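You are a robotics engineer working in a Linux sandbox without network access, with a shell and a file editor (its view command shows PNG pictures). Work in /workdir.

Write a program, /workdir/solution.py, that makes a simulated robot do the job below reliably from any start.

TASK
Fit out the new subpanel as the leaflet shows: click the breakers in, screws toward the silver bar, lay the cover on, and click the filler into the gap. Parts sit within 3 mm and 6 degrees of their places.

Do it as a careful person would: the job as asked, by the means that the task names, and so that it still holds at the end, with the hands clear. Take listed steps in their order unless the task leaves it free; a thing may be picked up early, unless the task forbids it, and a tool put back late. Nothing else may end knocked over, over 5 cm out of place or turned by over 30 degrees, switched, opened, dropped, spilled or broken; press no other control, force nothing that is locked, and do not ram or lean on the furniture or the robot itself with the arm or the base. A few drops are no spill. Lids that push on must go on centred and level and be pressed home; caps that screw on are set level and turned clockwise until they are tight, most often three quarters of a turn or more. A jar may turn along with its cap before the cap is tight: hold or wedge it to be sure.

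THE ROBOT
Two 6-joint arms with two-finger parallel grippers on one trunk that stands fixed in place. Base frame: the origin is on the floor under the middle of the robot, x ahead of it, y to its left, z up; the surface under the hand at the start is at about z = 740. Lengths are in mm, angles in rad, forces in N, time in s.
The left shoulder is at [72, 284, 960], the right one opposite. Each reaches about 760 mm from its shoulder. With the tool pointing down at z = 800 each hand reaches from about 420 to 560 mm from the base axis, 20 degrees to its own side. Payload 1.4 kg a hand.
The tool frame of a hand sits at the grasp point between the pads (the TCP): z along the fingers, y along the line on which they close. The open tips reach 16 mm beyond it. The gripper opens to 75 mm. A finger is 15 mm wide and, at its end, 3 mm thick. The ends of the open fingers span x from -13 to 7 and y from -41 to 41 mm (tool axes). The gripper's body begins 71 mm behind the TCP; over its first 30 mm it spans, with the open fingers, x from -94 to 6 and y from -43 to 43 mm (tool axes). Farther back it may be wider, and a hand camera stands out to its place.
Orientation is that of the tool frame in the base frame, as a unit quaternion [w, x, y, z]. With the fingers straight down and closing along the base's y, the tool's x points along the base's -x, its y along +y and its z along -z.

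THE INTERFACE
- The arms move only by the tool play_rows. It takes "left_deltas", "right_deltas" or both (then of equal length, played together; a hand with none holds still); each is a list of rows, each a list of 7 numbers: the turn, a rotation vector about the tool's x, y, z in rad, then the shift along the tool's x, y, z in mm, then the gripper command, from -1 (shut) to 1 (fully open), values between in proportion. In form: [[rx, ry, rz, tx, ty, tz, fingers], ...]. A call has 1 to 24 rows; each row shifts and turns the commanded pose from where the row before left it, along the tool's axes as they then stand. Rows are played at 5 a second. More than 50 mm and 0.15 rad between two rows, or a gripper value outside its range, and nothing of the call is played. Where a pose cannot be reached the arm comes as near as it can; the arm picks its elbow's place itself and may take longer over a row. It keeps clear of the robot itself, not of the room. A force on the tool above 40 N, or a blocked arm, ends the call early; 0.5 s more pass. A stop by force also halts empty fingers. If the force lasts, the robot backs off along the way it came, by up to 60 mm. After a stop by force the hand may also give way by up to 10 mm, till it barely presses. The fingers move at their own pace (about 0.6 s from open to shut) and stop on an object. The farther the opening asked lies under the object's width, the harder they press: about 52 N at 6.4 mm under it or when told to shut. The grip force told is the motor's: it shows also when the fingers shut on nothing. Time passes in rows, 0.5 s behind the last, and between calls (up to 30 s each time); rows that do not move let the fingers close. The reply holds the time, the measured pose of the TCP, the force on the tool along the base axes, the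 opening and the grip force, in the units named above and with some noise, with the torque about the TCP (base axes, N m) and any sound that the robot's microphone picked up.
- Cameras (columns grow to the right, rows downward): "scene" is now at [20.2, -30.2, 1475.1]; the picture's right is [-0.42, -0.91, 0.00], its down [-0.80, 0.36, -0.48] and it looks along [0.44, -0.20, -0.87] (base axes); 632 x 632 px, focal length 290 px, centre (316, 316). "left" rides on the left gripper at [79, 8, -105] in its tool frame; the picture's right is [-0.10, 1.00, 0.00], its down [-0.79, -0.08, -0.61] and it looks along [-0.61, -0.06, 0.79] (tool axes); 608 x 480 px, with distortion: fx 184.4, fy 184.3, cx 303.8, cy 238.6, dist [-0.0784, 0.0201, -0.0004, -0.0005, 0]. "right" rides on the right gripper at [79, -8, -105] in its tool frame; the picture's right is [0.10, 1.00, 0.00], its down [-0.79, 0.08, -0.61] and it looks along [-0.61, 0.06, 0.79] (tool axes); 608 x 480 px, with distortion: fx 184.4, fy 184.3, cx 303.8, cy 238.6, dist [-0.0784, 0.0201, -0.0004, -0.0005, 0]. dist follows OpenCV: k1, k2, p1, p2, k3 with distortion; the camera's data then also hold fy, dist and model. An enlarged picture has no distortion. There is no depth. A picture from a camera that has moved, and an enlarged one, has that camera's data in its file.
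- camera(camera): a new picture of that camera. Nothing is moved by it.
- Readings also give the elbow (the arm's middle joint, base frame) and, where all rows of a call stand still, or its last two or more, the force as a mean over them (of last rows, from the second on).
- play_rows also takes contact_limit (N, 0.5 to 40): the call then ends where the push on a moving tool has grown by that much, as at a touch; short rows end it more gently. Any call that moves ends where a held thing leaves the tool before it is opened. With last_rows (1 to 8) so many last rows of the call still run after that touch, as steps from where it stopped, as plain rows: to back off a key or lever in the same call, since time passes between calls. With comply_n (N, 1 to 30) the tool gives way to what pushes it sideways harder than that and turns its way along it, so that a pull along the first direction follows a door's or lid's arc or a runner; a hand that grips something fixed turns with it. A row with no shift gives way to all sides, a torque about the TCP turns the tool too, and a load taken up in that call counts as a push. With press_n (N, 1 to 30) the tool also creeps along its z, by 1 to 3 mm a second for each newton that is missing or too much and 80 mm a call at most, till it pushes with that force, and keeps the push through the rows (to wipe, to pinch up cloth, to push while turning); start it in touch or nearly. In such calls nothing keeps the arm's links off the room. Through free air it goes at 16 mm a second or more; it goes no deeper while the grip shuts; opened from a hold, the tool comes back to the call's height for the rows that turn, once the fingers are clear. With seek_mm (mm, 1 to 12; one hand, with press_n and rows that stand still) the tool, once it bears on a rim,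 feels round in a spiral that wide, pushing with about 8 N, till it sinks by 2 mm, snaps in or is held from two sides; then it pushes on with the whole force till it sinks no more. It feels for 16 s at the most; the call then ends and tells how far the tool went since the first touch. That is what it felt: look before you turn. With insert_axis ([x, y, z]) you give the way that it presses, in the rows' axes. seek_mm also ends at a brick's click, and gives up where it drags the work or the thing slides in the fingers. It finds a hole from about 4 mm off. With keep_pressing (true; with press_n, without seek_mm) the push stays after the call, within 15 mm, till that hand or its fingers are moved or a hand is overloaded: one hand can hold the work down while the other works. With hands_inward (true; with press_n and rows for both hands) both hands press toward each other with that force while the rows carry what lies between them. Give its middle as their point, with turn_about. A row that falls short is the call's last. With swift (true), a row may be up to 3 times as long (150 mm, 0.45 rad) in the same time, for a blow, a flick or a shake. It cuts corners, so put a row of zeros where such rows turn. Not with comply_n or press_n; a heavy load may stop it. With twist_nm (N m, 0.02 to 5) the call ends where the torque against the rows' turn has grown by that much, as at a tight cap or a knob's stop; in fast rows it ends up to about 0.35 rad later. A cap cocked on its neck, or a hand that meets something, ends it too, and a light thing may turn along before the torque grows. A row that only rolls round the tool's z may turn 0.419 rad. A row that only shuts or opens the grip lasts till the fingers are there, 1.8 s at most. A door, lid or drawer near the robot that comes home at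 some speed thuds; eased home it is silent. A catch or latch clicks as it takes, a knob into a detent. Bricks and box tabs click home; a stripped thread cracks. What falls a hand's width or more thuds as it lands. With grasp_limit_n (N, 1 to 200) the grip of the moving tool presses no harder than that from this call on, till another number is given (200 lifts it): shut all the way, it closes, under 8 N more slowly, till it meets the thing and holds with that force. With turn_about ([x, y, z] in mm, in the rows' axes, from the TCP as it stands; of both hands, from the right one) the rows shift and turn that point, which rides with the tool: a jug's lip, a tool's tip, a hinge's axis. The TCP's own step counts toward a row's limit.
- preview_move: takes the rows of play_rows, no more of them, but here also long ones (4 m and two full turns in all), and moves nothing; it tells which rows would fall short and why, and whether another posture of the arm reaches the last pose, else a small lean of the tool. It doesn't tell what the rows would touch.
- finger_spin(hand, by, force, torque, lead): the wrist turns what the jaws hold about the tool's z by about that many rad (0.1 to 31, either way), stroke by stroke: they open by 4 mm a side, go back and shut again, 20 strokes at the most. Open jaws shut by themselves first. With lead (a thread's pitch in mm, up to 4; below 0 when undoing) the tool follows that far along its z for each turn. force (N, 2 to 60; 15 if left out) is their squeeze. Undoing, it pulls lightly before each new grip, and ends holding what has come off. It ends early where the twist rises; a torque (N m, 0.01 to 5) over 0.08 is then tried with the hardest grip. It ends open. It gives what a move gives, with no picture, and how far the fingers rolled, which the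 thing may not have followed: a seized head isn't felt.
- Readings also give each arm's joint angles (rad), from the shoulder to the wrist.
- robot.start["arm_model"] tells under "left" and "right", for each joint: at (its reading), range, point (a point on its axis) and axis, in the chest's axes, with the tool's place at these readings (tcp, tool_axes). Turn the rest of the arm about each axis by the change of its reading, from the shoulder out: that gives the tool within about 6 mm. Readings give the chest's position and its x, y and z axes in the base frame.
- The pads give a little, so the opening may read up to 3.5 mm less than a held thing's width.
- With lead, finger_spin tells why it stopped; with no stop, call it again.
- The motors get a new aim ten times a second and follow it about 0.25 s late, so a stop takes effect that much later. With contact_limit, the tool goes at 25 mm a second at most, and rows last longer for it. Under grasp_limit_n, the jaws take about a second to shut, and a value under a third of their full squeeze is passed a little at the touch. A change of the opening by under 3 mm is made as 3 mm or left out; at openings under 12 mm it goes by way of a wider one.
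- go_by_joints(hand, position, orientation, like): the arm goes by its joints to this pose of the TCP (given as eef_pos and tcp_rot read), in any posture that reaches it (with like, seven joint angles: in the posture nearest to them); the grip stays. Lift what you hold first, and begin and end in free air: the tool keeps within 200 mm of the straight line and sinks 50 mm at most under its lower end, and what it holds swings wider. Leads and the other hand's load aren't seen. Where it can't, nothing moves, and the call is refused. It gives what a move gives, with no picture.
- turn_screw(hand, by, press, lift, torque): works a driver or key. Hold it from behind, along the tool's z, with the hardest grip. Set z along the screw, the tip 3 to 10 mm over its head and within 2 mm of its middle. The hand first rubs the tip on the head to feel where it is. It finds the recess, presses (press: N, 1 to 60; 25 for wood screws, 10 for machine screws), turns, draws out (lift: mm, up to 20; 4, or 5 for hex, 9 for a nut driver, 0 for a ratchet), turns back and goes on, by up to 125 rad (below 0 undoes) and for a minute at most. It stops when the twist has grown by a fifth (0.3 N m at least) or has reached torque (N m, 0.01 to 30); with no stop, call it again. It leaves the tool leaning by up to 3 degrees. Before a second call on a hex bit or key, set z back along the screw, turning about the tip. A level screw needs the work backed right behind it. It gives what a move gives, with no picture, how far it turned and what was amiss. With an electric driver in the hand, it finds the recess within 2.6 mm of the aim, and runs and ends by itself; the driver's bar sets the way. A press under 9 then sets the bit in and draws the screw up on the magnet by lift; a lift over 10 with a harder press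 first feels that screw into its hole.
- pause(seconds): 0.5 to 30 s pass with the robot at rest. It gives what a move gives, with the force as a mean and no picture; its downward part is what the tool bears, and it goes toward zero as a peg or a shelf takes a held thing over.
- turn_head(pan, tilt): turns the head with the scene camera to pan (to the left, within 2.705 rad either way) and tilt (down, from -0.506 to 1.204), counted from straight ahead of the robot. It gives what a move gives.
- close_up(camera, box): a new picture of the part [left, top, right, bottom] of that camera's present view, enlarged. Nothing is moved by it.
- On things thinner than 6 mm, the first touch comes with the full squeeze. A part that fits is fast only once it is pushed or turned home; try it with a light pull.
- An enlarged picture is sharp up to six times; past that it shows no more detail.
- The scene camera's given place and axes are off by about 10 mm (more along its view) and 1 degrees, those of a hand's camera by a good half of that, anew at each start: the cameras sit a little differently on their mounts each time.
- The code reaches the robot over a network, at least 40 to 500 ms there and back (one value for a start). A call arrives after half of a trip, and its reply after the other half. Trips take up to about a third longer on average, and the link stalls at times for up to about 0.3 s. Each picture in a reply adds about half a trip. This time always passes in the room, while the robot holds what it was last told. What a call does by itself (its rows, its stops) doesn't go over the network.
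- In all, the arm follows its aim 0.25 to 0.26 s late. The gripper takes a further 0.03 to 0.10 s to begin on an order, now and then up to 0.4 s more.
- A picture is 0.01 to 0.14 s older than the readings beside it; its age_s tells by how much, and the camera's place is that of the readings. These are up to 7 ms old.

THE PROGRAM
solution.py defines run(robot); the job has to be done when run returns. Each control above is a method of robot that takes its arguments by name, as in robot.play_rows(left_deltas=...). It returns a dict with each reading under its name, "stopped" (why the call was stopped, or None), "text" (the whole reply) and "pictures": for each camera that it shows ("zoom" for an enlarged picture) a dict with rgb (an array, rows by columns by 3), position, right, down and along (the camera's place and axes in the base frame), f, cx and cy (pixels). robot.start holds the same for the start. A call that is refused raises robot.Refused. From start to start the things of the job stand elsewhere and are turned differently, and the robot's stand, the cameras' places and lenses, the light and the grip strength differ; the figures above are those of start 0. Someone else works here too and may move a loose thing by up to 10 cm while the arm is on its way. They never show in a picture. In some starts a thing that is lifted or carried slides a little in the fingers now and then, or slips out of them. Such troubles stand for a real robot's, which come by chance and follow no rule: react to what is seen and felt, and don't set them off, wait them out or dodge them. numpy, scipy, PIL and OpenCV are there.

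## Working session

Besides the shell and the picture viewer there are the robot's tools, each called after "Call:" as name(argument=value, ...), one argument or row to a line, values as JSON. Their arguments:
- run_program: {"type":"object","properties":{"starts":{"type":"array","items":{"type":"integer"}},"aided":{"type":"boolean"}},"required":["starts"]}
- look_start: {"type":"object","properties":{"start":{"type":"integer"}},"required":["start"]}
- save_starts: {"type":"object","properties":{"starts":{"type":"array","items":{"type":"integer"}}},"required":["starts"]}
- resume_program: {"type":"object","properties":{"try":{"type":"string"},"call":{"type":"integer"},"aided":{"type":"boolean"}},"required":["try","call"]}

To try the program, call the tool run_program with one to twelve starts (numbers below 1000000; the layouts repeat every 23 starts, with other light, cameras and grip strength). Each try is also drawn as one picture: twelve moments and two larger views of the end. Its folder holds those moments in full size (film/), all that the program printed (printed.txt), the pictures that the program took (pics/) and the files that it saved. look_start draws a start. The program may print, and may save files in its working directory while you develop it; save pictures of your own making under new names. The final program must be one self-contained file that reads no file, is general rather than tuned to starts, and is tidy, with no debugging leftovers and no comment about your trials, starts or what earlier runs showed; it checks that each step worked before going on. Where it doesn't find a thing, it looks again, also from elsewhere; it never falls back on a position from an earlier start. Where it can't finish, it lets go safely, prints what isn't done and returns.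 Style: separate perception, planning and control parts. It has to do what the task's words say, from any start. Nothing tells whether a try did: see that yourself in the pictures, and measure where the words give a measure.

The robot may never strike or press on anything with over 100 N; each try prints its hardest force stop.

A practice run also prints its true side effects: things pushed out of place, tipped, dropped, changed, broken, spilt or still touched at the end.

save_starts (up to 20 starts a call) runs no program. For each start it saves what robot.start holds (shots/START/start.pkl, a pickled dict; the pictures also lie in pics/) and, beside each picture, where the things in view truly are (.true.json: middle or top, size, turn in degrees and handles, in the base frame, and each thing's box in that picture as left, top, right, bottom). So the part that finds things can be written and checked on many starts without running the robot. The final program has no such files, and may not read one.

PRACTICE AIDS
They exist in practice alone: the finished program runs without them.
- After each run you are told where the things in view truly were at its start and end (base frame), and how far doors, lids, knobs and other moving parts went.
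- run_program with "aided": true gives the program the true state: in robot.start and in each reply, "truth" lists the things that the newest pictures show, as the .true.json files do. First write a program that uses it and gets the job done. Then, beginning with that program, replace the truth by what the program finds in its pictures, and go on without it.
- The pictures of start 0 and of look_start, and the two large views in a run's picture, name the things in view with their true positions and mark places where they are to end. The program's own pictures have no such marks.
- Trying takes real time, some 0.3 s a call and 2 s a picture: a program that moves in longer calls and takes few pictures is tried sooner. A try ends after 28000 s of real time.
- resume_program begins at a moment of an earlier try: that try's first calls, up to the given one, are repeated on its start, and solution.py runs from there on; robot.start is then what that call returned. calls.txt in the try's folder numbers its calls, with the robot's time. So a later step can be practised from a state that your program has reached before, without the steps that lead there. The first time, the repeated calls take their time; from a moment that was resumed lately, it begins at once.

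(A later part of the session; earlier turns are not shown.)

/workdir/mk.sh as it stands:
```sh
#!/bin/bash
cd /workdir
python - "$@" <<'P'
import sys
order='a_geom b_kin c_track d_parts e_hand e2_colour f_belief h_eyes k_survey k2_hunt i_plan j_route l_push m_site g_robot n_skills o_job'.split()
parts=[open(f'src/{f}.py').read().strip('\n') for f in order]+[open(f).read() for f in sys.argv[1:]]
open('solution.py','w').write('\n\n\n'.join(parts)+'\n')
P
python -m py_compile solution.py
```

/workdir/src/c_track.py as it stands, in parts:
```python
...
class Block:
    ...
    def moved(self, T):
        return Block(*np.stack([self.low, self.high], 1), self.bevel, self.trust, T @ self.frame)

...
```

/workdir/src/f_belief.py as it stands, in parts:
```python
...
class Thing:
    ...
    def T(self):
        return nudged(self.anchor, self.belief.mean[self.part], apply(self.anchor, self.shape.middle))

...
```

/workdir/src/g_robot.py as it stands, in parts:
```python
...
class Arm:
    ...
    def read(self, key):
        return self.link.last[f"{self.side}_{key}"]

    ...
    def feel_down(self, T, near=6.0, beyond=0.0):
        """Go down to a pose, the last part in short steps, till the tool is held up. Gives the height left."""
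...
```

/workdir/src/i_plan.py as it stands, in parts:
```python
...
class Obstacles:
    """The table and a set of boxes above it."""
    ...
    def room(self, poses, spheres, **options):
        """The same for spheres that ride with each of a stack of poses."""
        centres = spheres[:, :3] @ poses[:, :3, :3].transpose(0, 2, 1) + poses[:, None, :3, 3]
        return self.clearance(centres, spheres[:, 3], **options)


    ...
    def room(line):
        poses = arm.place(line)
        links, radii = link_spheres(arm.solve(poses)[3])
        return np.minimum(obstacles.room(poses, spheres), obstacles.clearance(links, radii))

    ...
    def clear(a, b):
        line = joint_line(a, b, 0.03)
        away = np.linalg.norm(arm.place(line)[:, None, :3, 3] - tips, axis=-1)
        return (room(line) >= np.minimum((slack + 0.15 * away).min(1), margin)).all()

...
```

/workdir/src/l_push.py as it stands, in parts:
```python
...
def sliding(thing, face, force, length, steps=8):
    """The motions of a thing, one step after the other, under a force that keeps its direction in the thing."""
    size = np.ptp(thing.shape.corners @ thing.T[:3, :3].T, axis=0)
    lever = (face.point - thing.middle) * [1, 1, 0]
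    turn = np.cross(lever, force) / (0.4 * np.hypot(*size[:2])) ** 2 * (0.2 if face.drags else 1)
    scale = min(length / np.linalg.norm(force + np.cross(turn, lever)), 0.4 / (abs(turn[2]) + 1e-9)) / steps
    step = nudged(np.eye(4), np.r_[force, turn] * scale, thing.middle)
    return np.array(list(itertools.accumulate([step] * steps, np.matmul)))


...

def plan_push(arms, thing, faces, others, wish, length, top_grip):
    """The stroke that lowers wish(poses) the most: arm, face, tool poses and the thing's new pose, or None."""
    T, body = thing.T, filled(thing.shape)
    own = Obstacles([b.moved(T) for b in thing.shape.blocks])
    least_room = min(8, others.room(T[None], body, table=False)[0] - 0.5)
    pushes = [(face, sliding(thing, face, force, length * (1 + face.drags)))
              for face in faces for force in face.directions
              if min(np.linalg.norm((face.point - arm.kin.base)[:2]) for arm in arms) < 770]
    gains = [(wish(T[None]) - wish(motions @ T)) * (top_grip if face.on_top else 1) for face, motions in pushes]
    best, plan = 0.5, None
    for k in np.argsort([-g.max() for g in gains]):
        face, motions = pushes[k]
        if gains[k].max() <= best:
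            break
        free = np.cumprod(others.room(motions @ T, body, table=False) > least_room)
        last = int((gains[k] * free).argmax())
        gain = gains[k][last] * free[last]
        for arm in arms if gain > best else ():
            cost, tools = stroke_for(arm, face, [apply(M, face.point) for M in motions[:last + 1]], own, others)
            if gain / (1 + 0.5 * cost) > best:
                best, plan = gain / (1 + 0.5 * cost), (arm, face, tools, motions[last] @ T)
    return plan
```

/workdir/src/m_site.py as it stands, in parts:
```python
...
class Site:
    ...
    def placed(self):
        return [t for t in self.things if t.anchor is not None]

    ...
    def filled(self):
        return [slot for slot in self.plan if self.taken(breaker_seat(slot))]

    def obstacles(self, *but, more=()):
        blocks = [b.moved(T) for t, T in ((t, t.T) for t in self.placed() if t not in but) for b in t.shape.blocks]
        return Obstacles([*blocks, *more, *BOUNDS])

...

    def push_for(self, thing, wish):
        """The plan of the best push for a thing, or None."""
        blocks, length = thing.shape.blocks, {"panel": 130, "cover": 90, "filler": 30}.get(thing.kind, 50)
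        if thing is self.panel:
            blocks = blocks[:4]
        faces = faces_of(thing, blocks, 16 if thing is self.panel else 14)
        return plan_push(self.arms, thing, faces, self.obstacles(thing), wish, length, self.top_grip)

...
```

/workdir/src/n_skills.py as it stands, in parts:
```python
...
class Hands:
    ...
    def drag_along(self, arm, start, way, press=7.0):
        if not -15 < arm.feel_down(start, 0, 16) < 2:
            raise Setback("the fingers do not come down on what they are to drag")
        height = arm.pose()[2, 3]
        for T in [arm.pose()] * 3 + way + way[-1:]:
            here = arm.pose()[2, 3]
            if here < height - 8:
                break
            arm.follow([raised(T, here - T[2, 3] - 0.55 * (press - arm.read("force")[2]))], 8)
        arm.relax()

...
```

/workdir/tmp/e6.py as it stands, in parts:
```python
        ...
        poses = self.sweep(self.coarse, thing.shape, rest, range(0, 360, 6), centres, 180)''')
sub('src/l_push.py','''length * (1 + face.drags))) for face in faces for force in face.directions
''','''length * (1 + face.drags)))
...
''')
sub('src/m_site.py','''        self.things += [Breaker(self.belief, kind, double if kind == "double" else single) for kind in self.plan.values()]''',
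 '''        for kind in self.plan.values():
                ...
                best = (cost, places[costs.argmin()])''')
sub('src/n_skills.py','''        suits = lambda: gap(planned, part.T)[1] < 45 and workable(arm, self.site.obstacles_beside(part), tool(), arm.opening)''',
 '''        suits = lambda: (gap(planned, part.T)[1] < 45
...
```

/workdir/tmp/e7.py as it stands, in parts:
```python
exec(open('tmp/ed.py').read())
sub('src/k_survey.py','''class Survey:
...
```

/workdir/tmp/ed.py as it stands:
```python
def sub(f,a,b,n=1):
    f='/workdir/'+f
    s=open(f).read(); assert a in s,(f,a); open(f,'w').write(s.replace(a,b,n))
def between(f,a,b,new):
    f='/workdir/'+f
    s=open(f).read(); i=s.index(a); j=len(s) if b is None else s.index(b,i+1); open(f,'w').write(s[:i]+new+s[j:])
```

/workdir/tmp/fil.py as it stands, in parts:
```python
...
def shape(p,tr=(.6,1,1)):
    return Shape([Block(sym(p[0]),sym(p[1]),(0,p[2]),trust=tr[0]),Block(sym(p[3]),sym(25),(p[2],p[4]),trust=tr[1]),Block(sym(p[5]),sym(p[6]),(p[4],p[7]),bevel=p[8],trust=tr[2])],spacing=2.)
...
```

```bash
cd /workdir && python - <<'P'
exec(open('tmp/ed.py').read())
L,M,N='src/l_push.py','src/m_site.py','src/n_skills.py'
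sub(L,'''    turn = np.cross(lever, force) / (0.4 * np.hypot(*size[:2])) ** 2 * (0.2 if face.drags else 1)
''','''    freedom = 0.2 if face.drags and thing.kind != "cover" else 1
    turn = freedom * np.cross(lever, force) / (0.4 * np.hypot(*size[:2])) ** 2
''')
sub(L,'''def plan_push(arms, thing, faces, others, wish, length, top_grip):''','''def plan_push(arms, thing, faces, others, clear, wish, length, top_grip):''')
sub(L,'''    T, body = thing.T, filled(thing.shape)
    own = Obstacles([b.moved(T) for b in thing.shape.blocks])
    least_room = min(8, others.room(T[None], body, table=False)[0] - 0.5)
    pushes = [(face, sliding(thing, face, force, length * (1 + face.drags)))
''','''    T = thing.T
    own = Obstacles([b.moved(T) for b in thing.shape.blocks])
    pushes = [(face, sliding(thing, face, force, min(length * (1 + face.drags), 130)))
''')
sub(L,'''        free = np.cumprod(others.room(motions @ T, body, table=False) > least_room)
''','''        free = np.cumprod(clear(motions @ T))
''')
sub(M,'''    def push_for(self, thing, wish):''','''    def clear_to_slide(self, thing):
        """Tells at which of a stack of poses a thing keeps off the others, or is no closer to them than now."""
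        body = filled(thing.shape)
        others = [Obstacles([b.moved(t.T) for b in t.shape.blocks]) for t in self.placed() if t is not thing]
        rooms = lambda poses: np.array([other.room(poses, body, table=False) for other in others])
        least = np.minimum(rooms(thing.T[None]) - 0.5, 8)
        return lambda poses: (rooms(poses) > least).all(0)

    def push_for(self, thing, wish):''')
sub(M,'''        return plan_push(self.arms, thing, faces, self.obstacles(thing), wish, length, self.top_grip)''','''        others, clear = self.obstacles(thing), self.clear_to_slide(thing)
        return plan_push(self.arms, thing, faces, others, clear, wish, length, self.top_grip)''')
sub(N,'''if not -15 < arm.feel_down(start, 0, 16) < 2:''','''if not -20 < arm.feel_down(start, 0, 21) < 2:''')
P
grep -n "plan_push\|push_for" tmp/dev.py; time python tmp/far2.py
```

```text
(798, 340, -80) dragl e25 [783, 380]->[679, 310] -70 (1s) | dragl e25 [723, 303]->[557, 353] -68 (1s) | OK
(788, 448, -102) dragl e20 [772, 408]->[664, 439] -110 (0s) | dragl e25 [708, 445]->[541, 397] -112 (1s) | OK
(776, 146, -95) dragl e20 [772, 189]->[654, 146] -84 (0s) | dragl e25 [682, 255]->[594, 178] -69 (2s) | OK
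(805, 345, -90) dragl e20 [798, 282]->[696, 360] -108 (0s) | dragl e20 [689, 362]->[566, 354] -107 (1s) | OK
(815, 345, -90) dragl e20 [808, 282]->[706, 360] -108 (0s) | dragl e20 [699, 362]->[576, 354] -107 (1s) | OK
(800, 420, -90) dragl e20 [793, 357]->[690, 395] -106 (0s) | dragl e20 [682, 397]->[560, 386] -106 (1s) | OK
(805, 345, 90) dragl e20 [767, 303]->[685, 357] 77 (0s) | dragl e20 [644, 344]->[556, 342] 76 (1s) | OK
(805, 345, 0) dragl e20 [675, 347]->[675, 344] 1 (0s) | OK
(805, 345, 180) dragl e20 [675, 349]->[675, 344] -179 (0s) | OK
(805, 345, -60) dragl e20 [778, 378]->[682, 317] -54 (0s) | dragl e31 [739, 307]->[553, 326] -55 (1s) | OK
(805, 345, -120) dragl e20 [778, 312]->[682, 373] -126 (0s) | dragl e20 [664, 360]->[553, 367] -128 (1s) | OK
real	0m19.118s
user	0m19.225s
sys	0m0.072s
```

```bash
cd /workdir && cat tmp/cfg.py; ./mk.sh tmp/dev.py tmp/cfg.py && wc -l solution.py
```

```text
3061 solution.py
```

Call:
run_program(
  starts=[16,17,19,5],
)

```text
start 16: the program ran to its end; ended at 1728 s after 1280 calls; force stops 0; side effects: none; picture: runs/065_start16/film.png
truly, at the start (base frame, mm): new subpanel middle [588.0, -19.0, 774.0], turned -91.0 degrees; subpanel cover middle [798.0, 340.0, 750.0], turned -80.0 degrees; double breaker middle [400.0, 401.0, 765.0], turned 4.0 degrees; twenty amp breaker middle [423.0, 292.0, 752.0], turned -57.0 degrees; fifteen amp breaker middle [656.0, -512.0, 752.0], turned -64.0 degrees; ground fault breaker middle [395.0, 153.0, 752.0], turned -122.0 degrees; twenty amp breaker middle [412.0, -8.0, 752.0], turned -147.0 degrees; fifteen amp breaker middle [343.0, -269.0, 752.0], turned -2.0 degrees; fifteen amp breaker middle [499.0, -269.0, 752.0], turned -177.0 degrees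; twenty amp breaker middle [409.0, -439.0, 752.0], turned -161.0 degrees; filler plate middle [536.0, -545.0, 750.0], turned 0.0 degrees
truly, at the end (base frame, mm): new subpanel middle [459.0, -18.0, 774.0], turned -90.0 degrees; subpanel cover middle [460.0, -16.0, 810.0], turned -91.0 degrees; double breaker middle [475.0, 84.0, 794.0], turned -90.0 degrees; twenty amp breaker middle [475.0, 46.0, 794.0], turned -90.0 degrees; fifteen amp breaker middle [475.0, 20.0, 794.0], turned -90.0 degrees; ground fault breaker middle [474.0, -5.0, 794.0], turned -90.0 degrees; twenty amp breaker middle [474.0, -30.0, 794.0], turned -90.0 degrees; fifteen amp breaker middle [474.0, -81.0, 794.0], turned -91.0 degrees; fifteen amp breaker middle [474.0, -107.0, 794.0], turned -91.0 degrees; twenty amp breaker middle [473.0, -132.0, 794.0], turned -91.0 degrees; filler plate middle [475.0, -55.0, 821.0], turned -90.0 degrees
[252] Setback: the fifteen slipped out of the fingers
[840] Setback: the twenty slipped out of the fingers
[1280] The subpanel is fitted out.
[1280] FINISHED real 1310

start 17: the program ran to its end; ended at 2021 s after 1485 calls; force stops 0; side effects: none; picture: runs/065_start17/film.png
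truly, at the start (base frame, mm): new subpanel middle [610.0, -65.0, 774.0], turned -89.0 degrees; subpanel cover middle [806.0, 343.0, 750.0], turned 177.0 degrees; double breaker middle [457.0, 426.0, 765.0], turned 148.0 degrees; twenty amp breaker middle [429.0, 194.0, 778.0], turned -92.0 degrees; fifteen amp breaker middle [423.0, -267.0, 752.0], turned -95.0 degrees; ground fault breaker middle [542.0, 295.0, 752.0], turned -94.0 degrees; twenty amp breaker middle [289.0, 162.0, 752.0], turned -157.0 degrees; fifteen amp breaker middle [298.0, -353.0, 752.0], turned -33.0 degrees; fifteen amp breaker middle [665.0, -387.0, 752.0], turned -180.0 degrees; twenty amp breaker middle [406.0, -93.0, 752.0], turned -64.0 degrees; filler plate middle [479.0, -385.0, 750.0], turned 1.0 degrees
truly, at the end (base frame, mm): new subpanel middle [536.0, -70.0, 774.0], turned -88.0 degrees; subpanel cover middle [536.0, -69.0, 810.0], turned -88.0 degrees; double breaker middle [547.0, 32.0, 794.0], turned -87.0 degrees; twenty amp breaker middle [549.0, -6.0, 794.0], turned -88.0 degrees; fifteen amp breaker middle [550.0, -31.0, 794.0], turned -88.0 degrees; ground fault breaker middle [550.0, -57.0, 794.0], turned -88.0 degrees; twenty amp breaker middle [551.0, -82.0, 794.0], turned -88.0 degrees; fifteen amp breaker middle [554.0, -158.0, 794.0], turned -89.0 degrees; fifteen amp breaker middle [553.0, -133.0, 794.0], turned -89.0 degrees; twenty amp breaker middle [555.0, -183.0, 794.0], turned -89.0 degrees; filler plate middle [552.0, -106.0, 821.0], turned -88.0 degrees
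[490] Setback: the fingers met something on the way in
[974] Setback: the cover is not where it was
[1015] Setback: the cover is not where it was
[1053] Setback: the cover is not where it was
[1132] Setback: the cover is not where it was
[1207] Setback: the cover is not where it was
[1384] Setback: the panel is not where it was
[1431] Setback: the panel is not where it was
[1485] The subpanel is fitted out.
[1485] FINISHED real 1479

start 19: the program ran to its end; ended at 1941 s after 1554 calls; force stops 0; side effects: none; picture: runs/065_start19/film.png
truly, at the start (base frame, mm): new subpanel middle [601.0, -44.0, 774.0], turned -91.0 degrees; subpanel cover middle [799.0, 345.0, 750.0], turned -116.0 degrees; double breaker middle [531.0, 361.0, 765.0], turned -57.0 degrees; twenty amp breaker middle [409.0, 117.0, 752.0], turned -136.0 degrees; fifteen amp breaker middle [375.0, -504.0, 752.0], turned -5.0 degrees; ground fault breaker middle [536.0, 227.0, 752.0], turned 71.0 degrees; twenty amp breaker middle [320.0, 249.0, 752.0], turned 147.0 degrees; fifteen amp breaker middle [574.0, -272.0, 752.0], turned 54.0 degrees; fifteen amp breaker middle [313.0, -319.0, 752.0], turned 13.0 degrees; twenty amp breaker middle [495.0, -317.0, 778.0], turned 178.0 degrees; filler plate middle [505.0, -407.0, 750.0], turned -149.0 degrees
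truly, at the end (base frame, mm): new subpanel middle [459.0, -24.0, 774.0], turned -90.0 degrees; subpanel cover middle [460.0, -24.0, 810.0], turned -90.0 degrees; double breaker middle [474.0, 78.0, 794.0], turned -90.0 degrees; twenty amp breaker middle [474.0, 40.0, 794.0], turned -90.0 degrees; fifteen amp breaker middle [473.0, -88.0, 794.0], turned -91.0 degrees; ground fault breaker middle [474.0, -11.0, 794.0], turned -91.0 degrees; twenty amp breaker middle [473.0, -138.0, 794.0], turned -91.0 degrees; fifteen amp breaker middle [473.0, -113.0, 794.0], turned -91.0 degrees; fifteen amp breaker middle [474.0, 14.0, 794.0], turned -91.0 degrees; twenty amp breaker middle [474.0, -36.0, 794.0], turned -91.0 degrees; filler plate middle [475.0, -62.0, 821.0], turned -90.0 degrees
[900] Setback: the twenty slipped out of the fingers
[1041] Setback: the cover is not where it was
[1121] Setback: the cover is not where it was
[1166] Setback: the cover is not where it was
[1245] Setback: the cover is not where it was
[1283] Setback: the cover is not where it was
[1554] The subpanel is fitted out.
[1554] FINISHED real 1429

start 5: the program ran to its end; ended at 1812 s after 1245 calls; force stops 0; side effects: none; picture: runs/065_start5/film.png
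truly, at the start (base frame, mm): new subpanel middle [455.0, -227.0, 774.0], turned -10.0 degrees; subpanel cover middle [776.0, 146.0, 750.0], turned -95.0 degrees; double breaker middle [496.0, 255.0, 765.0], turned 34.0 degrees; twenty amp breaker middle [514.0, -3.0, 752.0], turned -106.0 degrees; fifteen amp breaker middle [540.0, -665.0, 752.0], turned -44.0 degrees; ground fault breaker middle [521.0, 178.0, 752.0], turned -147.0 degrees; twenty amp breaker middle [379.0, 60.0, 752.0], turned 11.0 degrees; fifteen amp breaker middle [493.0, -554.0, 752.0], turned 151.0 degrees; fifteen amp breaker middle [394.0, -695.0, 752.0], turned -113.0 degrees; twenty amp breaker middle [488.0, -446.0, 752.0], turned 110.0 degrees; filler plate middle [723.0, -606.0, 750.0], turned -125.0 degrees
truly, at the end (base frame, mm): new subpanel middle [455.0, -227.0, 774.0], turned -10.0 degrees; subpanel cover middle [455.0, -228.0, 810.0], turned -10.0 degrees; double breaker middle [358.0, -195.0, 794.0], turned -10.0 degrees; twenty amp breaker middle [395.0, -202.0, 794.0], turned -10.0 degrees; fifteen amp breaker middle [420.0, -206.0, 794.0], turned -10.0 degrees; ground fault breaker middle [445.0, -210.0, 794.0], turned -10.0 degrees; twenty amp breaker middle [570.0, -233.0, 794.0], turned -9.0 degrees; fifteen amp breaker middle [545.0, -228.0, 794.0], turned -10.0 degrees; fifteen amp breaker middle [520.0, -224.0, 794.0], turned -10.0 degrees; twenty amp breaker middle [470.0, -215.0, 794.0], turned -10.0 degrees; filler plate middle [495.0, -220.0, 821.0], turned 170.0 degrees
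[625] Setback: the fifteen slipped out of the fingers
[1245] The subpanel is fitted out.
[1245] FINISHED real 1321
```

```bash
cd /workdir; grep -n "STEP" runs/065_start17/log.txt | tail -5; awk '/STEP.*lay_cover/{f=1} f' runs/065_start17/log.txt | grep -v "bear\|feel" | cut -c1-210 | head -150
```

```text
492:[851 1204] STEP secure real 913
509:[874 1236] STEP lay_cover real 934
661:[1342 1836] STEP fit_filler real 1326
736:[1482 2012] STEP secure real 1476
737:[1482 2012] STEP clear_hands real 1476
[874 1236] STEP lay_cover real 934
[885 1244]     look head leaflet #129 sc 0.95 least 0.95 merit 0.95 moved [-0.  0.  0.] 0.1deg   
[885 1244]     look head panel #129 sc 0.68 least 0.68 merit 0.68 moved [ 1.1 -1.7  0.1] 0.4deg   
[885 1244]     look head cover #129 sc 0.64 least 0.64 merit 0.64 moved [ 0.1  0.  -0.3] 0.3deg   
[885 1244]     look head filler #129 sc 0.76 least 0.76 merit 0.76 moved [-0.  0.  0.] 0.1deg   
[885 1244]   survey [('lea', [893, -19]), ('pan', [531, -68]), ('cov', [806, 349]), ('fil', [473, -383])]
[885 1244]   drag left cover [806.3 349.  750.6] -> [676.5 355.1 750.7] at [117.5  -4.5  27.4]
[888 1254]     look left cover #130 sc 0.63 least 0.63 merit 0.62 moved [-5.7 -4.5 -0.7] 0.8deg   
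[890 1256]     look left cover #131 sc 0.62 least 0.62 merit 0.61 moved [ 0.1 -0.1  1. ] 0.3deg   
[915 1284]     look left cover #132 sc 0.66 least 0.66 merit 0.63 moved [98.9 -5.3 -3.5] 1.3deg   
[915 1284]   pushed to [796.2 345.7 750.7] 176
[915 1284]   drag left cover [796.2 345.7 750.7] -> [666.5 352.8 750.7] at [117.5  -4.6  27.4]
[918 1290]     look left cover #133 sc 0.65 least 0.65 merit 0.64 moved [-0.2  0.3 -0.2] 0.6deg   
[920 1292]     look left cover #134 sc 0.63 least 0.63 merit 0.62 moved [0.  0.1 0.8] 0.3deg   
[946 1322]     look left cover #135 sc 0.67 least 0.67 merit 0.64 moved [96.8 -5.  -3.9] 0.9deg   
[946 1322]   pushed to [788.1 346.3 750.7] 177
[946 1322]   drag left cover [788.1 346.3 750.7] -> [658.4 352.8 750.7] at [117.5  -4.5  27.4]
[949 1328]     look left cover #136 sc 0.64 least 0.64 merit 0.63 moved [0.4 0.6 0.1] 0.6deg   
[951 1330]     look left cover #137 sc 0.62 least 0.62 merit 0.62 moved [-0.  -0.9  0.3] 0.1deg   
[974 1356]     look left cover #138 sc 0.43 least 0.32 merit 0.36 moved [144.9  -6.3  -3.7] 1.3deg   FAILED
[974 1356] PRINT Setback: the cover is not where it was
[985 1364]     look head leaflet #138 sc 0.95 least 0.95 merit 0.95 moved [ 0. -0.  0.] 0.1deg   
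[985 1364]     look head panel #138 sc 0.68 least 0.68 merit 0.68 moved [0.  0.  0.1] 0.4deg   
[985 1364]     look head cover #138 sc 0.65 least 0.65 merit 0.61 moved [103.    0.6  -0.3] 0.8deg   
[985 1364]     look head filler #138 sc 0.76 least 0.76 merit 0.76 moved [0. 0. 0.] 0.1deg   
[985 1364]   survey [('lea', [892, -18]), ('pan', [530, -68]), ('cov', [787, 352]), ('fil', [473, -383])]
[985 1364]   drag left cover [786.7 351.7 750.7] -> [656.9 357.5 750.7] at [117.5  -4.6  27.4]
[988 1376]     look left cover #139 sc 0.63 least 0.63 merit 0.63 moved [-4.3 -4.3 -0.2] 0.6deg   
[990 1377]     look left cover #140 sc 0.63 least 0.63 merit 0.63 moved [-0.1 -2.  -0.2] 0.1deg   
[1015 1406]     look left cover #141 sc 0.27 least 0.18 merit 0.27 moved [ 3.1  1.  -2.6] 0.9deg   FAILED
[1015 1406] PRINT Setback: the cover is not where it was
[1027 1416]     look head leaflet #141 sc 0.95 least 0.95 merit 0.95 moved [ 0. -0.  0.] 0.1deg   
[1027 1416]     look head panel #141 sc 0.68 least 0.68 merit 0.68 moved [-0.   0.   0.1] 0.3deg   
[1027 1416]     look head cover #141 sc 0.65 least 0.65 merit 0.61 moved [103.7  -0.7  -0.3] 1.0deg   
[1027 1416]     look head filler #141 sc 0.76 least 0.76 merit 0.76 moved [0. 0. 0.] 0.0deg   
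[1027 1416]   survey [('lea', [891, -17]), ('pan', [530, -68]), ('cov', [783, 352]), ('fil', [473, -383])]
[1027 1416]   drag left cover [782.6 352.4 750.7] -> [652.9 358.1 750.7] at [117.5  -4.6  27.4]
[1030 1428]     look left cover #142 sc 0.64 least 0.64 merit 0.63 moved [-3.8 -5.  -0.6] 0.4deg   
[1032 1430]     look left cover #143 sc 0.63 least 0.63 merit 0.62 moved [ 0.2 -2.   0.4] 0.3deg   
[1053 1454]     look left cover #144 sc 0.29 least 0.17 merit 0.28 moved [ 2.   1.5 -2.9] 0.9deg   FAILED
[1053 1454] PRINT Setback: the cover is not where it was
[1065 1464]     look head leaflet #144 sc 0.95 least 0.95 merit 0.95 moved [0. 0. 0.] 0.1deg   
[1065 1464]     look head panel #144 sc 0.68 least 0.68 merit 0.68 moved [0.  0.  0.1] 0.3deg   
[1065 1464]     look head cover #144 sc 0.64 least 0.64 merit 0.60 moved [97.8  0.  -0.3] 1.0deg   
[1065 1464]     look head filler #144 sc 0.76 least 0.76 merit 0.76 moved [0. 0. 0.] 0.0deg   
[1065 1464]   survey [('lea', [891, -17]), ('pan', [529, -68]), ('cov', [773, 353]), ('fil', [473, -383])]
[1065 1464]   drag left cover [773.3 353.3 750.7] -> [643.5 359.  750.7] at [117.5  -4.6  27.4]
[1069 1476]     look left cover #145 sc 0.64 least 0.64 merit 0.64 moved [-2.9 -3.8  0.2] 0.5deg   
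[1071 1478]     look left cover #146 sc 0.61 least 0.61 merit 0.59 moved [-0.2 -3.  -0.3] 0.3deg   
[1096 1508]     look left cover #147 sc 0.70 least 0.70 merit 0.67 moved [97.6 -1.9 -1.5] 1.1deg   
[1096 1508]   pushed to [762.8 354.1 750.7] 177
[1096 1508]   drag left cover [762.8 354.1 750.7] -> [633.1 359.9 750.7] at [117.5  -4.6  27.4]
[1099 1515]     look left cover #148 sc 0.64 least 0.64 merit 0.64 moved [ 2.2 -2.9 -0.4] 0.4deg   
[1101 1517]     look left cover #149 sc 0.61 least 0.61 merit 0.59 moved [ 0.2 -3.   0.1] 0.2deg   
[1132 1554]     look left cover #150 sc 0.39 least 0.25 merit 0.38 moved [65.4  1.1 -2.5] 0.9deg   FAILED
[1132 1554] PRINT Setback: the cover is not where it was
[1143 1562]     look head leaflet #150 sc 0.95 least 0.95 merit 0.95 moved [0. 0. 0.] 0.1deg   
[1143 1562]     look head panel #150 sc 0.68 least 0.68 merit 0.67 moved [-0.   0.   0.1] 0.4deg   
[1143 1562]     look head cover #150 sc 0.64 least 0.64 merit 0.61 moved [101.3  -0.   -0.3] 0.9deg   
[1143 1562]     look head filler #150 sc 0.77 least 0.77 merit 0.77 moved [-0.  0.  0.] 0.0deg   
[1143 1562]   survey [('lea', [891, -16]), ('pan', [529, -68]), ('cov', [761, 355]), ('fil', [473, -383])]
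[1143 1562]   drag left cover [761.4 355.2 750.7] -> [631.6 360.6 750.7] at [117.5  -4.6  27.4]
[1146 1574]     look left cover #151 sc 0.63 least 0.63 merit 0.62 moved [-2.8 -4.  -0.8] 0.3deg   
[1148 1576]     look left cover #152 sc 0.62 least 0.62 merit 0.61 moved [ 0.1 -2.2  0.1] 0.2deg   
[1178 1611]     look left cover #153 sc 0.53 least 0.45 merit 0.51 moved [88.1 -1.1 -2.2] 1.1deg   
[1178 1611]   pushed to [741.6 355.9 750.7] 177
[1178 1611]   drag left cover [741.6 355.9 750.7] -> [619.4 314.6 750.7] at [121.4  32.7  27.6]
[1181 1618]     look left cover #154 sc 0.63 least 0.63 merit 0.62 moved [ 7.5 -1.9  0.1] 0.3deg   
[1183 1619]     look left cover #155 sc 0.60 least 0.60 merit 0.58 moved [ 0.8 -3.4 -0.5] 0.4deg   
[1207 1649]     look left cover #156 sc 0.33 least 0.21 merit 0.32 moved [22.9 37.4 -2.4] 3.0deg   FAILED
[1207 1649] PRINT Setback: the cover is not where it was
[1219 1659]     look head leaflet #156 sc 0.95 least 0.95 merit 0.95 moved [0. 0. 0.] 0.1deg   
[1219 1659]     look head panel #156 sc 0.68 least 0.68 merit 0.68 moved [-0.   0.   0.1] 0.3deg   
[1219 1659]     look head cover #156 sc 0.65 least 0.65 merit 0.61 moved [99.5 36.1 -0.3] 2.9deg   
[1219 1659]     look head filler #156 sc 0.76 least 0.76 merit 0.76 moved [ 0. -0.  0.] 0.1deg   
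[1219 1659]   survey [('lea', [890, -16]), ('pan', [529, -68]), ('cov', [749, 356]), ('fil', [473, -384])]
[1219 1659]   drag left cover [748.7 356.1 750.7] -> [628.3 313.5 750.7] at [121.5  26.3  27.6]
[1222 1670]     look left cover #157 sc 0.61 least 0.61 merit 0.61 moved [-2.1 -3.2 -0.7] 0.4deg   
[1224 1672]     look left cover #158 sc 0.61 least 0.61 merit 0.61 moved [ 0.2 -1.4 -0.1] 0.2deg   
[1253 1708]     look left cover #159 sc 0.59 least 0.37 merit 0.59 moved [ -4.4 -10.2  -2.3] 1.3deg   
[1253 1708]   pushed to [646.5 309.6 750.7] -180
[1253 1708]   pick left cover N+33/106 [646.5 309.6 750.7]
[1255 1711]     look left cover #160 sc 0.63 least 0.63 merit 0.59 moved [-17.   -1.   -0.1] 0.4deg   
[1259 1715]     look left cover #161 sc 0.64 least 0.64 merit 0.63 moved [-3.1 -0.3  0.6] 0.2deg   
[1266 1723]     opening 0 -> 47.7 [3.2, 0.0, 4.6]
[1268 1724]     inhand #162 sc 0.62 least 0.62 merit 0.61 moved [-2.3 -0.  -0.9] 1.0deg off nominal [-2.5 -0.   0.5] [-0.1  0.9 -0. ] 
[1268 1724]   set_down left [ 315.  -241.3  750.6] [0. 0. 1.]
[1269 1730]     path end error 12.3 mm 1.9 deg left [618.9 293.5 809.9] [501.7 -84.6 916. ] [494.4 -77.1 909.6] 12 [0.71, 0.78, 1.12, 0.52, 1.48, -0.18] []
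[1270 1733]     path end error 11.1 mm 1.9 deg left [ 468.2 -123.9  917.7] [ 299.9 -243.4  793. ] [ 309.5 -242.6  787.5] 9 [1.13, 1.16, 0.85, 0.57, 1.44, -0.29] []
[1273 1735]     inhand #163 sc 0.67 least 0.67 merit 0.67 moved [-0.3  0.1 -0. ] 0.1deg off nominal [-2.7  0.2  0.5] [-0.1  0.9 -0.2] 
[1284 1747]     opening 64 -> 64.0 [2.2, -3.3, -0.4]
[1286 1749]     look left cover #164 sc 0.71 least 0.71 merit 0.69 moved [2.1 2.3 5.4] 0.8deg   
[1286 1749]   pick right cover N+24/184 [ 317.9 -243.5  750.6]
[1293 1775]     look right cover #165 sc 0.70 least 0.70 merit 0.70 moved [-5.5  0.4  0.3] 0.3deg   
[1296 1778]     look right cover #166 sc 0.65 least 0.65 merit 0.64 moved [0.6 0.  0.3] 0.4deg   
[1304 1788]     opening 0 -> 48.1 [0.1, 5.1, 4.4]
[1306 1789]     inhand #167 sc 0.68 least 0.68 merit 0.67 moved [-0.6  2.7 -1.6] 0.6deg off nominal [ 3.  -0.1 -0.5] [ 0.2  0.5 -0.2] 
[1306 1789]   install right cover N+24/184
[1312 1803]     look right panel #168 sc 0.67 least 0.67 merit 0.66 moved [2.2 1.1 2. ] 0.5deg   
[1313 1803]     inhand #169 sc 0.68 least 0.68 merit 0.68 moved [0.  0.1 0.3] 0.2deg off nominal [ 2.8 -0.1 -0.3] [ 0.2  0.7 -0. ] 
[1319 1810]     look right panel #170 sc 0.64 least 0.64 merit 0.63 moved [-0.5  1.4  0.9] 0.2deg   
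[1319 1810]     inhand #171 sc 0.69 least 0.69 merit 0.69 moved [ 0.1  0.  -0.1] 0.0deg off nominal [ 2.8 -0.2 -0.4] [ 0.3  0.7 -0. ] 
[1319 1810]     rel [ 1.   1.6 38.1] [ 0.3 -0.1 -0.3]
[1325 1816]     look right panel #172 sc 0.66 least 0.66 merit 0.65 moved [-0.9  1.4 -0.1] 0.3deg   
[1325 1816]     inhand #173 sc 0.63 least 0.63 merit 0.63 moved [ 0.2  0.  -0.3] 0.2deg off nominal [ 2.9 -0.5 -0.6] [ 0.   0.6 -0.1] 
[1325 1816]     rel [ 0.3  1.6 18.8] [ 0.2  0.  -0.1]
[1339 1830]     lowered [-2.   0.2 -3.5] [-0.2  0.7 -0. ] F [1.8, -3.0, 6.1]
[1341 1834]     opening 64 -> 64.4 [0.0, 0.0, 1.0]
[1342 1836] STEP fit_filler real 1326
[1353 1844]     look head leaflet #173 sc 0.95 least 0.95 merit 0.95 moved [-0.  0.  0.] 0.1deg   
[1353 1844]     look head panel #173 sc 0.55 least 0.55 merit 0.51 moved [ 1.3 -0.1 -0.7] 0.8deg   
[1353 1844]     look head filler #173 sc 0.76 least 0.76 merit 0.76 moved [0. 0. 0.] 0.2deg   
[1353 1844]   survey [('lea', [890, -16]), ('pan', [531, -67]), ('fil', [473, -384])]
[1353 1844]   pick right filler N-24/51 [ 472.9 -383.8  749.9]
[1356 1859]     look right filler #174 sc 0.67 least 0.64 merit 0.65 moved [-1.3 -0.3 -4.5] 0.9deg   
[1359 1862]     look right filler #175 sc 0.62 least 0.56 merit 0.62 moved [ 0.8 -1.1  0.5] 0.4deg   
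[1364 1868]     opening 0 -> 10.7 [2.9, -1.3, 2.2]
[1366 1870]     inhand #176 sc 0.66 least 0.65 merit 0.65 moved [ 0.1 -2.8 -0. ] 1.0deg off nominal [-2.7  0.   1.2] [ 0.1  1.  -0. ] 
[1366 1870]   install right filler N-24/51
[1370 1878]     look right panel #177 sc 0.58 least 0.58 merit 0.57 moved [-2.2  1.  -1.9] 0.4deg   
[1371 1878]     inhand #178 sc 0.71 least 0.71 merit 0.71 moved [ 1.2  0.  -0.3] 1.9deg off nominal [-1.4  0.   0.4] [ 0.1 -0.9  0. ] 
[1376 1885]     look right panel #179 sc 0.42 least 0.42 merit 0.42 moved [ 1.  -0.4 -1.5] 0.2deg   
[1376 1885]     inhand #180 sc 0.66 least 0.66 merit 0.66 moved [ 0.7 -0.1 -0.6] 0.4deg off nominal [-1.   0.2 -0.4] [ 0.4 -0.7  0.2] 
[1376 1885]     rel [-0.4  0.3 25.6] [0.2 0.3 0.3]
[1383 1892]     look right panel #181 sc 0.44 least 0.40 merit 0.40 moved [ 1.8 -1.4 -1.7] 0.7deg   FAILED
[1384 1895] PRINT Setback: the panel is not where it was
[1395 1903]     look head leaflet #181 sc 0.95 least 0.95 merit 0.95 moved [ 0. -0.  0.] 0.1deg   
[1395 1903]     look head panel #181 sc 0.55 least 0.55 merit 0.51 moved [ 1.  -0.3 -0.8] 0.7deg   
[1395 1903]   survey [('lea', [890, -16]), ('pan', [531, -67])]
[1395 1903]   install right filler N-24/51
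[1398 1914]     look right panel #182 sc 0.57 least 0.57 merit 0.56 moved [-1.  -0.9  0.2] 0.5deg   
[1399 1914]     inhand #183 sc 0.72 least 0.72 merit 0.71 moved [-1.1 -0.1 -0.3] 4.1deg off nominal [-1.4  0.2 -0.5] [ 0.3 -4.8 -0.1] 
[1406 1922]     look right panel #184 sc 0.45 least 0.43 merit 0.43 moved [ 2.7 -1.3 -2.8] 0.8deg   
[1406 1922]     inhand #185 sc 0.73 least 0.73 merit 0.72 moved [ 0.1 -0.1 -0.2] 0.8deg off nominal [-1.3  0.3 -0.7] [ 0.7 -5.3  0.3] 
[1406 1922]     rel [-1.8 -1.8 25.8] [-1.1  0.8  1. ]
[1413 1930]     look right panel #186 sc 0.47 least 0.35 merit 0.45 moved [ 1.1 -0.4 -1.9] 0.4deg   
[1413 1930]     inhand #187 sc 0.67 least 0.67 merit 0.66 moved [-0.2 -0.1  0.1] 0.5deg off nominal [-1.4  0.5 -0.5] [ 1.1 -5.3  0.6] 
[1413 1930]     rel [-0.6 -0.  15.3] [-0.2  0.6  0.5]
[1419 1936]     lowered [-0.3  0.1  8. ] [ 0.2 -0.2 -0.1] F [1.1, 0.6, 9.6]
[1423 1940]     look right panel #188 sc 0.53 least 0.53 merit 0.50 moved [-3.6  1.1  2.9] 1.0deg   
[1424 1940]     inhand #189 sc 0.75 least 0.75 merit 0.75 moved [-0.2  0.2  0.2] 0.6deg off nominal [-1.6  0.2 -0.2] [ 0.8 -5.   0.1] 
[1430 1947]     look right panel #190 sc 0.41 least 0.41 merit 0.40 moved [ 1.2 -0.3 -1.1] 0.3deg   FAILED
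[1431 1950] PRINT Setback: the panel is not where it was
[1444 1962]     look head leaflet #190 sc 0.95 least 0.95 merit 0.95 moved [-0.  0.  0.] 0.1deg   
[1444 1962]     look head panel #190 sc 0.55 least 0.55 merit 0.52 moved [ 2.1  0.5 -0.7] 0.9deg   
[1444 1962]   survey [('lea', [890, -16]), ('pan', [531, -67])]
[1444 1962]   install right filler N-24/51
[1449 1975]     look right panel #191 sc 0.55 least 0.55 merit 0.55 moved [-2.4  1.3 -0.5] 0.3deg   
[1450 1975]     inhand #192 sc 0.77 least 0.77 merit 0.77 moved [ 0.1  0.  -0. ] 0.2deg off nominal [-1.5  0.2 -0.3] [ 0.6 -4.9  0.1] 
[1457 1983]     look right panel #193 sc 0.42 least 0.42 merit 0.41 moved [ 0.7 -0.1 -0.6] 0.2deg   
```

```bash
cd /workdir && awk '/STEP.*lay_cover/{f=1} f' runs/065_start19/log.txt | grep -v "bear\|feel" | cut -c1-210 | head -110
```

```text
[991 1252] STEP lay_cover real 963
[1003 1260]     look head leaflet #139 sc 0.96 least 0.96 merit 0.96 moved [ 0.  0. -0.] 0.1deg   
[1003 1260]     look head panel #139 sc 0.72 least 0.72 merit 0.72 moved [-0.4 -1.2 -0. ] 0.4deg   
[1003 1260]     look head cover #139 sc 0.67 least 0.67 merit 0.67 moved [ 0.  -0.  -0.2] 0.3deg   
[1003 1260]     look head filler #139 sc 0.76 least 0.76 merit 0.76 moved [ 0. -0. -0.] 0.2deg   
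[1003 1260]   survey [('lea', [893, -128]), ('pan', [465, -31]), ('cov', [811, 341]), ('fil', [512, -417])]
[1003 1260]   drag left cover [811.  340.9 750.6] -> [687.  360.8 750.6] at [43.9  4.8 27.4]
[1007 1275]     look left cover #140 sc 0.62 least 0.62 merit 0.61 moved [-4.3  0.2 -1. ] 1.1deg   
[1011 1278]     look left cover #141 sc 0.62 least 0.62 merit 0.61 moved [-0.9  1.8 -0.6] 0.3deg   
[1041 1312]     look left cover #142 sc 0.24 least 0.24 merit 0.22 moved [51.5  1.4  3.1] 6.5deg   FAILED
[1041 1312] PRINT Setback: the cover is not where it was
[1054 1322]     look head leaflet #142 sc 0.96 least 0.96 merit 0.96 moved [ 0.  0. -0.] 0.1deg   
[1054 1322]     look head panel #142 sc 0.72 least 0.72 merit 0.72 moved [0. 0. 0.] 0.4deg   
[1054 1322]     look head cover #142 sc 0.68 least 0.68 merit 0.65 moved [ 92.2 -15.3  -0.2] 4.2deg   
[1054 1322]     look head filler #142 sc 0.76 least 0.76 merit 0.76 moved [-0.  0. -0.] 0.0deg   
[1054 1322]   survey [('lea', [893, -128]), ('pan', [465, -31]), ('cov', [800, 341]), ('fil', [512, -416])]
[1054 1322]   drag left cover [800.5 341.4 750.6] -> [676.9 363.6 750.6] at [43.4  0.8 28.7]
[1058 1336]     look left cover #143 sc 0.53 least 0.53 merit 0.52 moved [-3.8  3.  -1.9] 0.7deg   
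[1061 1339]     look left cover #144 sc 0.58 least 0.58 merit 0.58 moved [-0.1 -0.2 -1.3] 0.1deg   
[1096 1377]     look left cover #145 sc 0.61 least 0.61 merit 0.60 moved [-20.2  -2.   -3.3] 6.4deg   
[1096 1377]   pushed to [680.4 357.  750.7] -129
[1096 1377]   drag left cover [680.4 357.  750.7] -> [550.8 356.  750.7] at [30.4  8.8 27.4]
[1099 1383]     look left cover #146 sc 0.58 least 0.58 merit 0.56 moved [-2.2  1.6 -3.7] 0.6deg   
[1101 1384]     look left cover #147 sc 0.58 least 0.58 merit 0.58 moved [ 0.1  0.3 -0.2] 0.2deg   
[1121 1409]     look left cover #148 sc 0.40 least 0.18 merit 0.37 moved [ 84.6 -17.3  -4. ] 1.6deg   FAILED
[1121 1409] PRINT Setback: the cover is not where it was
[1134 1420]     look head leaflet #148 sc 0.96 least 0.96 merit 0.96 moved [ 0.  0. -0.] 0.1deg   
[1134 1420]     look head panel #148 sc 0.72 least 0.72 merit 0.72 moved [0. 0. 0.] 0.4deg   
[1134 1420]     look head cover #148 sc 0.65 least 0.65 merit 0.61 moved [102.5   3.2  -0.5] 1.9deg   
[1134 1420]     look head filler #148 sc 0.76 least 0.76 merit 0.76 moved [ 0.   0.1 -0. ] 0.2deg   
[1134 1420]   survey [('lea', [892, -127]), ('pan', [464, -31]), ('cov', [677, 360]), ('fil', [512, -416])]
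[1134 1420]   drag left cover [676.9 360.1 750.7] -> [547.3 358.  750.7] at [30.5  8.8 27.4]
[1138 1433]     look left cover #149 sc 0.57 least 0.57 merit 0.56 moved [-2.1 -4.4 -3.4] 0.8deg   
[1140 1434]     look left cover #150 sc 0.59 least 0.59 merit 0.59 moved [-0.3  0.3 -0.4] 0.1deg   
[1166 1464]     look left cover #151 sc 0.33 least 0.06 merit 0.31 moved [ 61.  -42.7  -3.4] 1.4deg   FAILED
[1166 1464] PRINT Setback: the cover is not where it was
[1179 1474]     look head leaflet #151 sc 0.96 least 0.96 merit 0.96 moved [ 0.  0. -0.] 0.1deg   
[1179 1474]     look head panel #151 sc 0.72 least 0.72 merit 0.72 moved [-0.   0.   0.1] 0.4deg   
[1179 1474]     look head cover #151 sc 0.66 least 0.66 merit 0.62 moved [98.5  4.4 -0.4] 1.9deg   
[1179 1474]     look head filler #151 sc 0.75 least 0.75 merit 0.75 moved [ 0. -0. -0.] 0.0deg   
[1179 1474]   survey [('lea', [892, -127]), ('pan', [464, -31]), ('cov', [669, 361]), ('fil', [512, -416])]
[1179 1474]   drag left cover [669.3 360.6 750.7] -> [539.8 359.  750.7] at [30.4  8.8 27.4]
[1183 1486]     look left cover #152 sc 0.55 least 0.55 merit 0.55 moved [-1.3 -3.3 -2.3] 0.6deg   
[1186 1489]     look left cover #153 sc 0.52 least 0.52 merit 0.52 moved [-0.5  0.6 -0.7] 0.5deg   
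[1217 1524]     look left cover #154 sc 0.65 least 0.65 merit 0.61 moved [96.2  2.8 -3.3] 1.0deg   
[1217 1524]   pushed to [661.  357.7 750.7] -129
[1217 1524]   drag left cover [661.  357.7 750.7] -> [531.4 357.4 750.7] at [30.3  8.9 27.4]
[1221 1532]     look left cover #155 sc 0.58 least 0.58 merit 0.57 moved [-2.9  2.2 -2.3] 0.4deg   
[1223 1533]     look left cover #156 sc 0.58 least 0.58 merit 0.58 moved [-0.  -0.7 -0.4] 0.2deg   
[1245 1560]     look left cover #157 sc 0.36 least 0.07 merit 0.34 moved [ 75.7 -29.4  -3.9] 1.5deg   FAILED
[1245 1560] PRINT Setback: the cover is not where it was
[1257 1567]     look head leaflet #157 sc 0.96 least 0.96 merit 0.96 moved [ 0.   0.  -0.1] 0.1deg   
[1257 1567]     look head panel #157 sc 0.72 least 0.72 merit 0.72 moved [0.  0.  0.1] 0.4deg   
[1257 1567]     look head cover #157 sc 0.67 least 0.67 merit 0.63 moved [101.    2.5  -0.5] 1.9deg   
[1257 1567]     look head filler #157 sc 0.76 least 0.76 merit 0.76 moved [ 0.  0. -0.] 0.1deg   
[1257 1567]   survey [('lea', [891, -126]), ('pan', [463, -31]), ('cov', [655, 361]), ('fil', [512, -416])]
[1257 1567]   drag left cover [655.4 361.  750.7] -> [525.8 360.  750.7] at [30.3  8.9 27.4]
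[1261 1580]     look left cover #158 sc 0.58 least 0.58 merit 0.57 moved [-1.4 -3.8 -1.9] 0.7deg   
[1263 1581]     look left cover #159 sc 0.57 least 0.57 merit 0.57 moved [-0.2  0.  -0.7] 0.1deg   
[1283 1606]     look left cover #160 sc 0.41 least 0.20 merit 0.39 moved [ 82.8 -18.4  -1.9] 1.7deg   FAILED
[1283 1606] PRINT Setback: the cover is not where it was
[1295 1615]     look head leaflet #160 sc 0.96 least 0.96 merit 0.96 moved [ 0.   0.  -0.1] 0.1deg   
[1295 1615]     look head panel #160 sc 0.72 least 0.72 merit 0.72 moved [-0.   0.   0.1] 0.4deg   
[1295 1615]     look head cover #160 sc 0.66 least 0.66 merit 0.62 moved [99.3  2.6 -0.5] 2.1deg   
[1295 1615]     look head filler #160 sc 0.75 least 0.75 merit 0.75 moved [ 0.  0. -0.] 0.1deg   
[1295 1615]   survey [('lea', [891, -126]), ('pan', [463, -31]), ('cov', [649, 361]), ('fil', [512, -416])]
[1295 1615]   drag left cover [649.2 360.9 750.7] -> [519.6 359.7 750.7] at [30.3  8.9 27.4]
[1298 1626]     look left cover #161 sc 0.58 least 0.58 merit 0.58 moved [-1.6 -1.5 -1.9] 0.7deg   
[1300 1628]     look left cover #162 sc 0.55 least 0.55 merit 0.54 moved [ 0.5 -0.2 -0.3] 0.9deg   
[1322 1654]     look left cover #163 sc 0.65 least 0.65 merit 0.62 moved [100.8   3.7  -2.3] 1.7deg   
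[1322 1654]   pushed to [645.  360.8 750.7] -129
[1322 1654]   drag left cover [645.  360.8 750.7] -> [515.4 359.5 750.7] at [30.3  8.9 27.4]
[1325 1661]     look left cover #164 sc 0.59 least 0.59 merit 0.58 moved [-2.1 -1.  -1.7] 0.6deg   
[1327 1662]     look left cover #165 sc 0.56 least 0.56 merit 0.54 moved [ 0.7 -0.3  0.1] 1.0deg   
[1348 1688]     look left cover #166 sc 0.64 least 0.64 merit 0.60 moved [100.9   3.4  -2.7] 1.8deg   
[1348 1688]   pushed to [640.9 360.5 750.7] -128
[1348 1688]   drag left cover [640.9 360.5 750.7] -> [511.3 359.  750.7] at [28.   3.4 27.6]
[1351 1695]     look left cover #167 sc 0.58 least 0.58 merit 0.58 moved [-1.7 -0.8 -1.3] 0.5deg   
[1353 1696]     look left cover #168 sc 0.54 least 0.54 merit 0.54 moved [ 0.2 -0.7 -0.1] 0.2deg   
[1387 1736]     look left cover #169 sc 0.64 least 0.64 merit 0.63 moved [-25.1  -0.7  -2. ] 1.9deg   
[1387 1736]   pushed to [513.4 355.3 750.7] -132
[1387 1736]   pick left cover N+0/140 [513.4 355.3 750.7]
[1390 1741]     look left cover #170 sc 0.70 least 0.70 merit 0.69 moved [-2.8  2.  -0.6] 0.7deg   
[1395 1746]     look left cover #171 sc 0.62 least 0.62 merit 0.61 moved [0.3 0.1 0. ] 0.7deg   
[1401 1753]     opening 0 -> 48.3 [-7.1, 0.4, 4.5]
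[1403 1754]     inhand #172 sc 0.63 least 0.63 merit 0.62 moved [-0.2 -0.5 -0.5] 0.9deg off nominal [-0.6  0.1 -0.4] [-0.6  0.7 -0.3] 
[1403 1754]   set_down left [360.  319.2 750.6] [0. 0. 1.]
[1407 1763]     inhand #173 sc 0.69 least 0.69 merit 0.69 moved [ 0.  -0.1  0.1] 0.1deg off nominal [-0.5  0.  -0.3] [-0.6  0.6 -0.2] 
[1413 1771]     opening 64 -> 64.2 [-0.3, -0.6, 0.1]
[1415 1773]     look left cover #174 sc 0.67 least 0.67 merit 0.67 moved [ 0.7 -1.5  0.2] 0.4deg   
[1415 1773]   pick left cover N-33/108 [362.  319.4 750.6]
[1419 1783]     look left cover #175 sc 0.68 least 0.68 merit 0.67 moved [ 0.1 -4.1 -1.4] 0.6deg   
[1423 1787]     look left cover #176 sc 0.60 least 0.60 merit 0.59 moved [-1.7  0.6  0.3] 0.7deg   
[1429 1794]     opening 0 -> 48.1 [2.8, -1.8, 5.0]
[1431 1796]     inhand #177 sc 0.58 least 0.58 merit 0.57 moved [-0.1  0.9 -1.1] 0.2deg off nominal [ 0.1 -0.2 -1.4] [-0.1  0.   0.2] 
[1431 1796]   install left cover N-33/108
[1436 1806]     look left panel #178 sc 0.67 least 0.67 merit 0.66 moved [1.9 0.9 3. ] 0.8deg   
[1437 1806]     inhand #179 sc 0.66 least 0.66 merit 0.65 moved [ 0.7 -0.4  0.2] 0.6deg off nominal [ 0.5 -1.  -1.4] [-0.6  0.1 -0.1] 
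[1444 1814]     look left panel #180 sc 0.66 least 0.66 merit 0.65 moved [1.2 1.4 0.3] 0.3deg   
[1444 1814]     inhand #181 sc 0.64 least 0.64 merit 0.63 moved [-0.4  0.5  0.2] 0.8deg off nominal [ 0.2 -0.6 -1. ] [0.  0.3 0.3] 
[1444 1814]     rel [ 0.6 -1.6 36.1] [-0.   0.1  0.8]
[1449 1819]     look left panel #182 sc 0.75 least 0.75 merit 0.74 moved [-0.3 -0.3 -0. ] 0.2deg   
[1449 1819]     inhand #183 sc 0.69 least 0.69 merit 0.69 moved [-0.   0.1 -0.3] 0.3deg off nominal [-0.  -0.5 -1.2] [-0.   0.1  0.3] 
[1449 1819]     rel [-0.3 -0.7 18.3] [-0.3  0.4  0.2]
[1461 1830]     lowered [ 1.7 -1.3 -2.2] [-0.5 -0.4 -0.1] F [3.3, -0.3, 9.8]
[1463 1834]     opening 64 -> 64.2 [-2.0, 0.1, 0.8]
[1464 1836] STEP fit_filler real 1344
[1477 1849]     look head leaflet #183 sc 0.96 least 0.96 merit 0.96 moved [ 0.   0.  -0.1] 0.1deg   
[1477 1849]     look head panel #183 sc 0.59 least 0.59 merit 0.57 moved [ 1.  -1.5 -0.8] 0.3deg   
[1477 1849]     look head filler #183 sc 0.75 least 0.75 merit 0.75 moved [-0. -0. -0.] 0.2deg   
```

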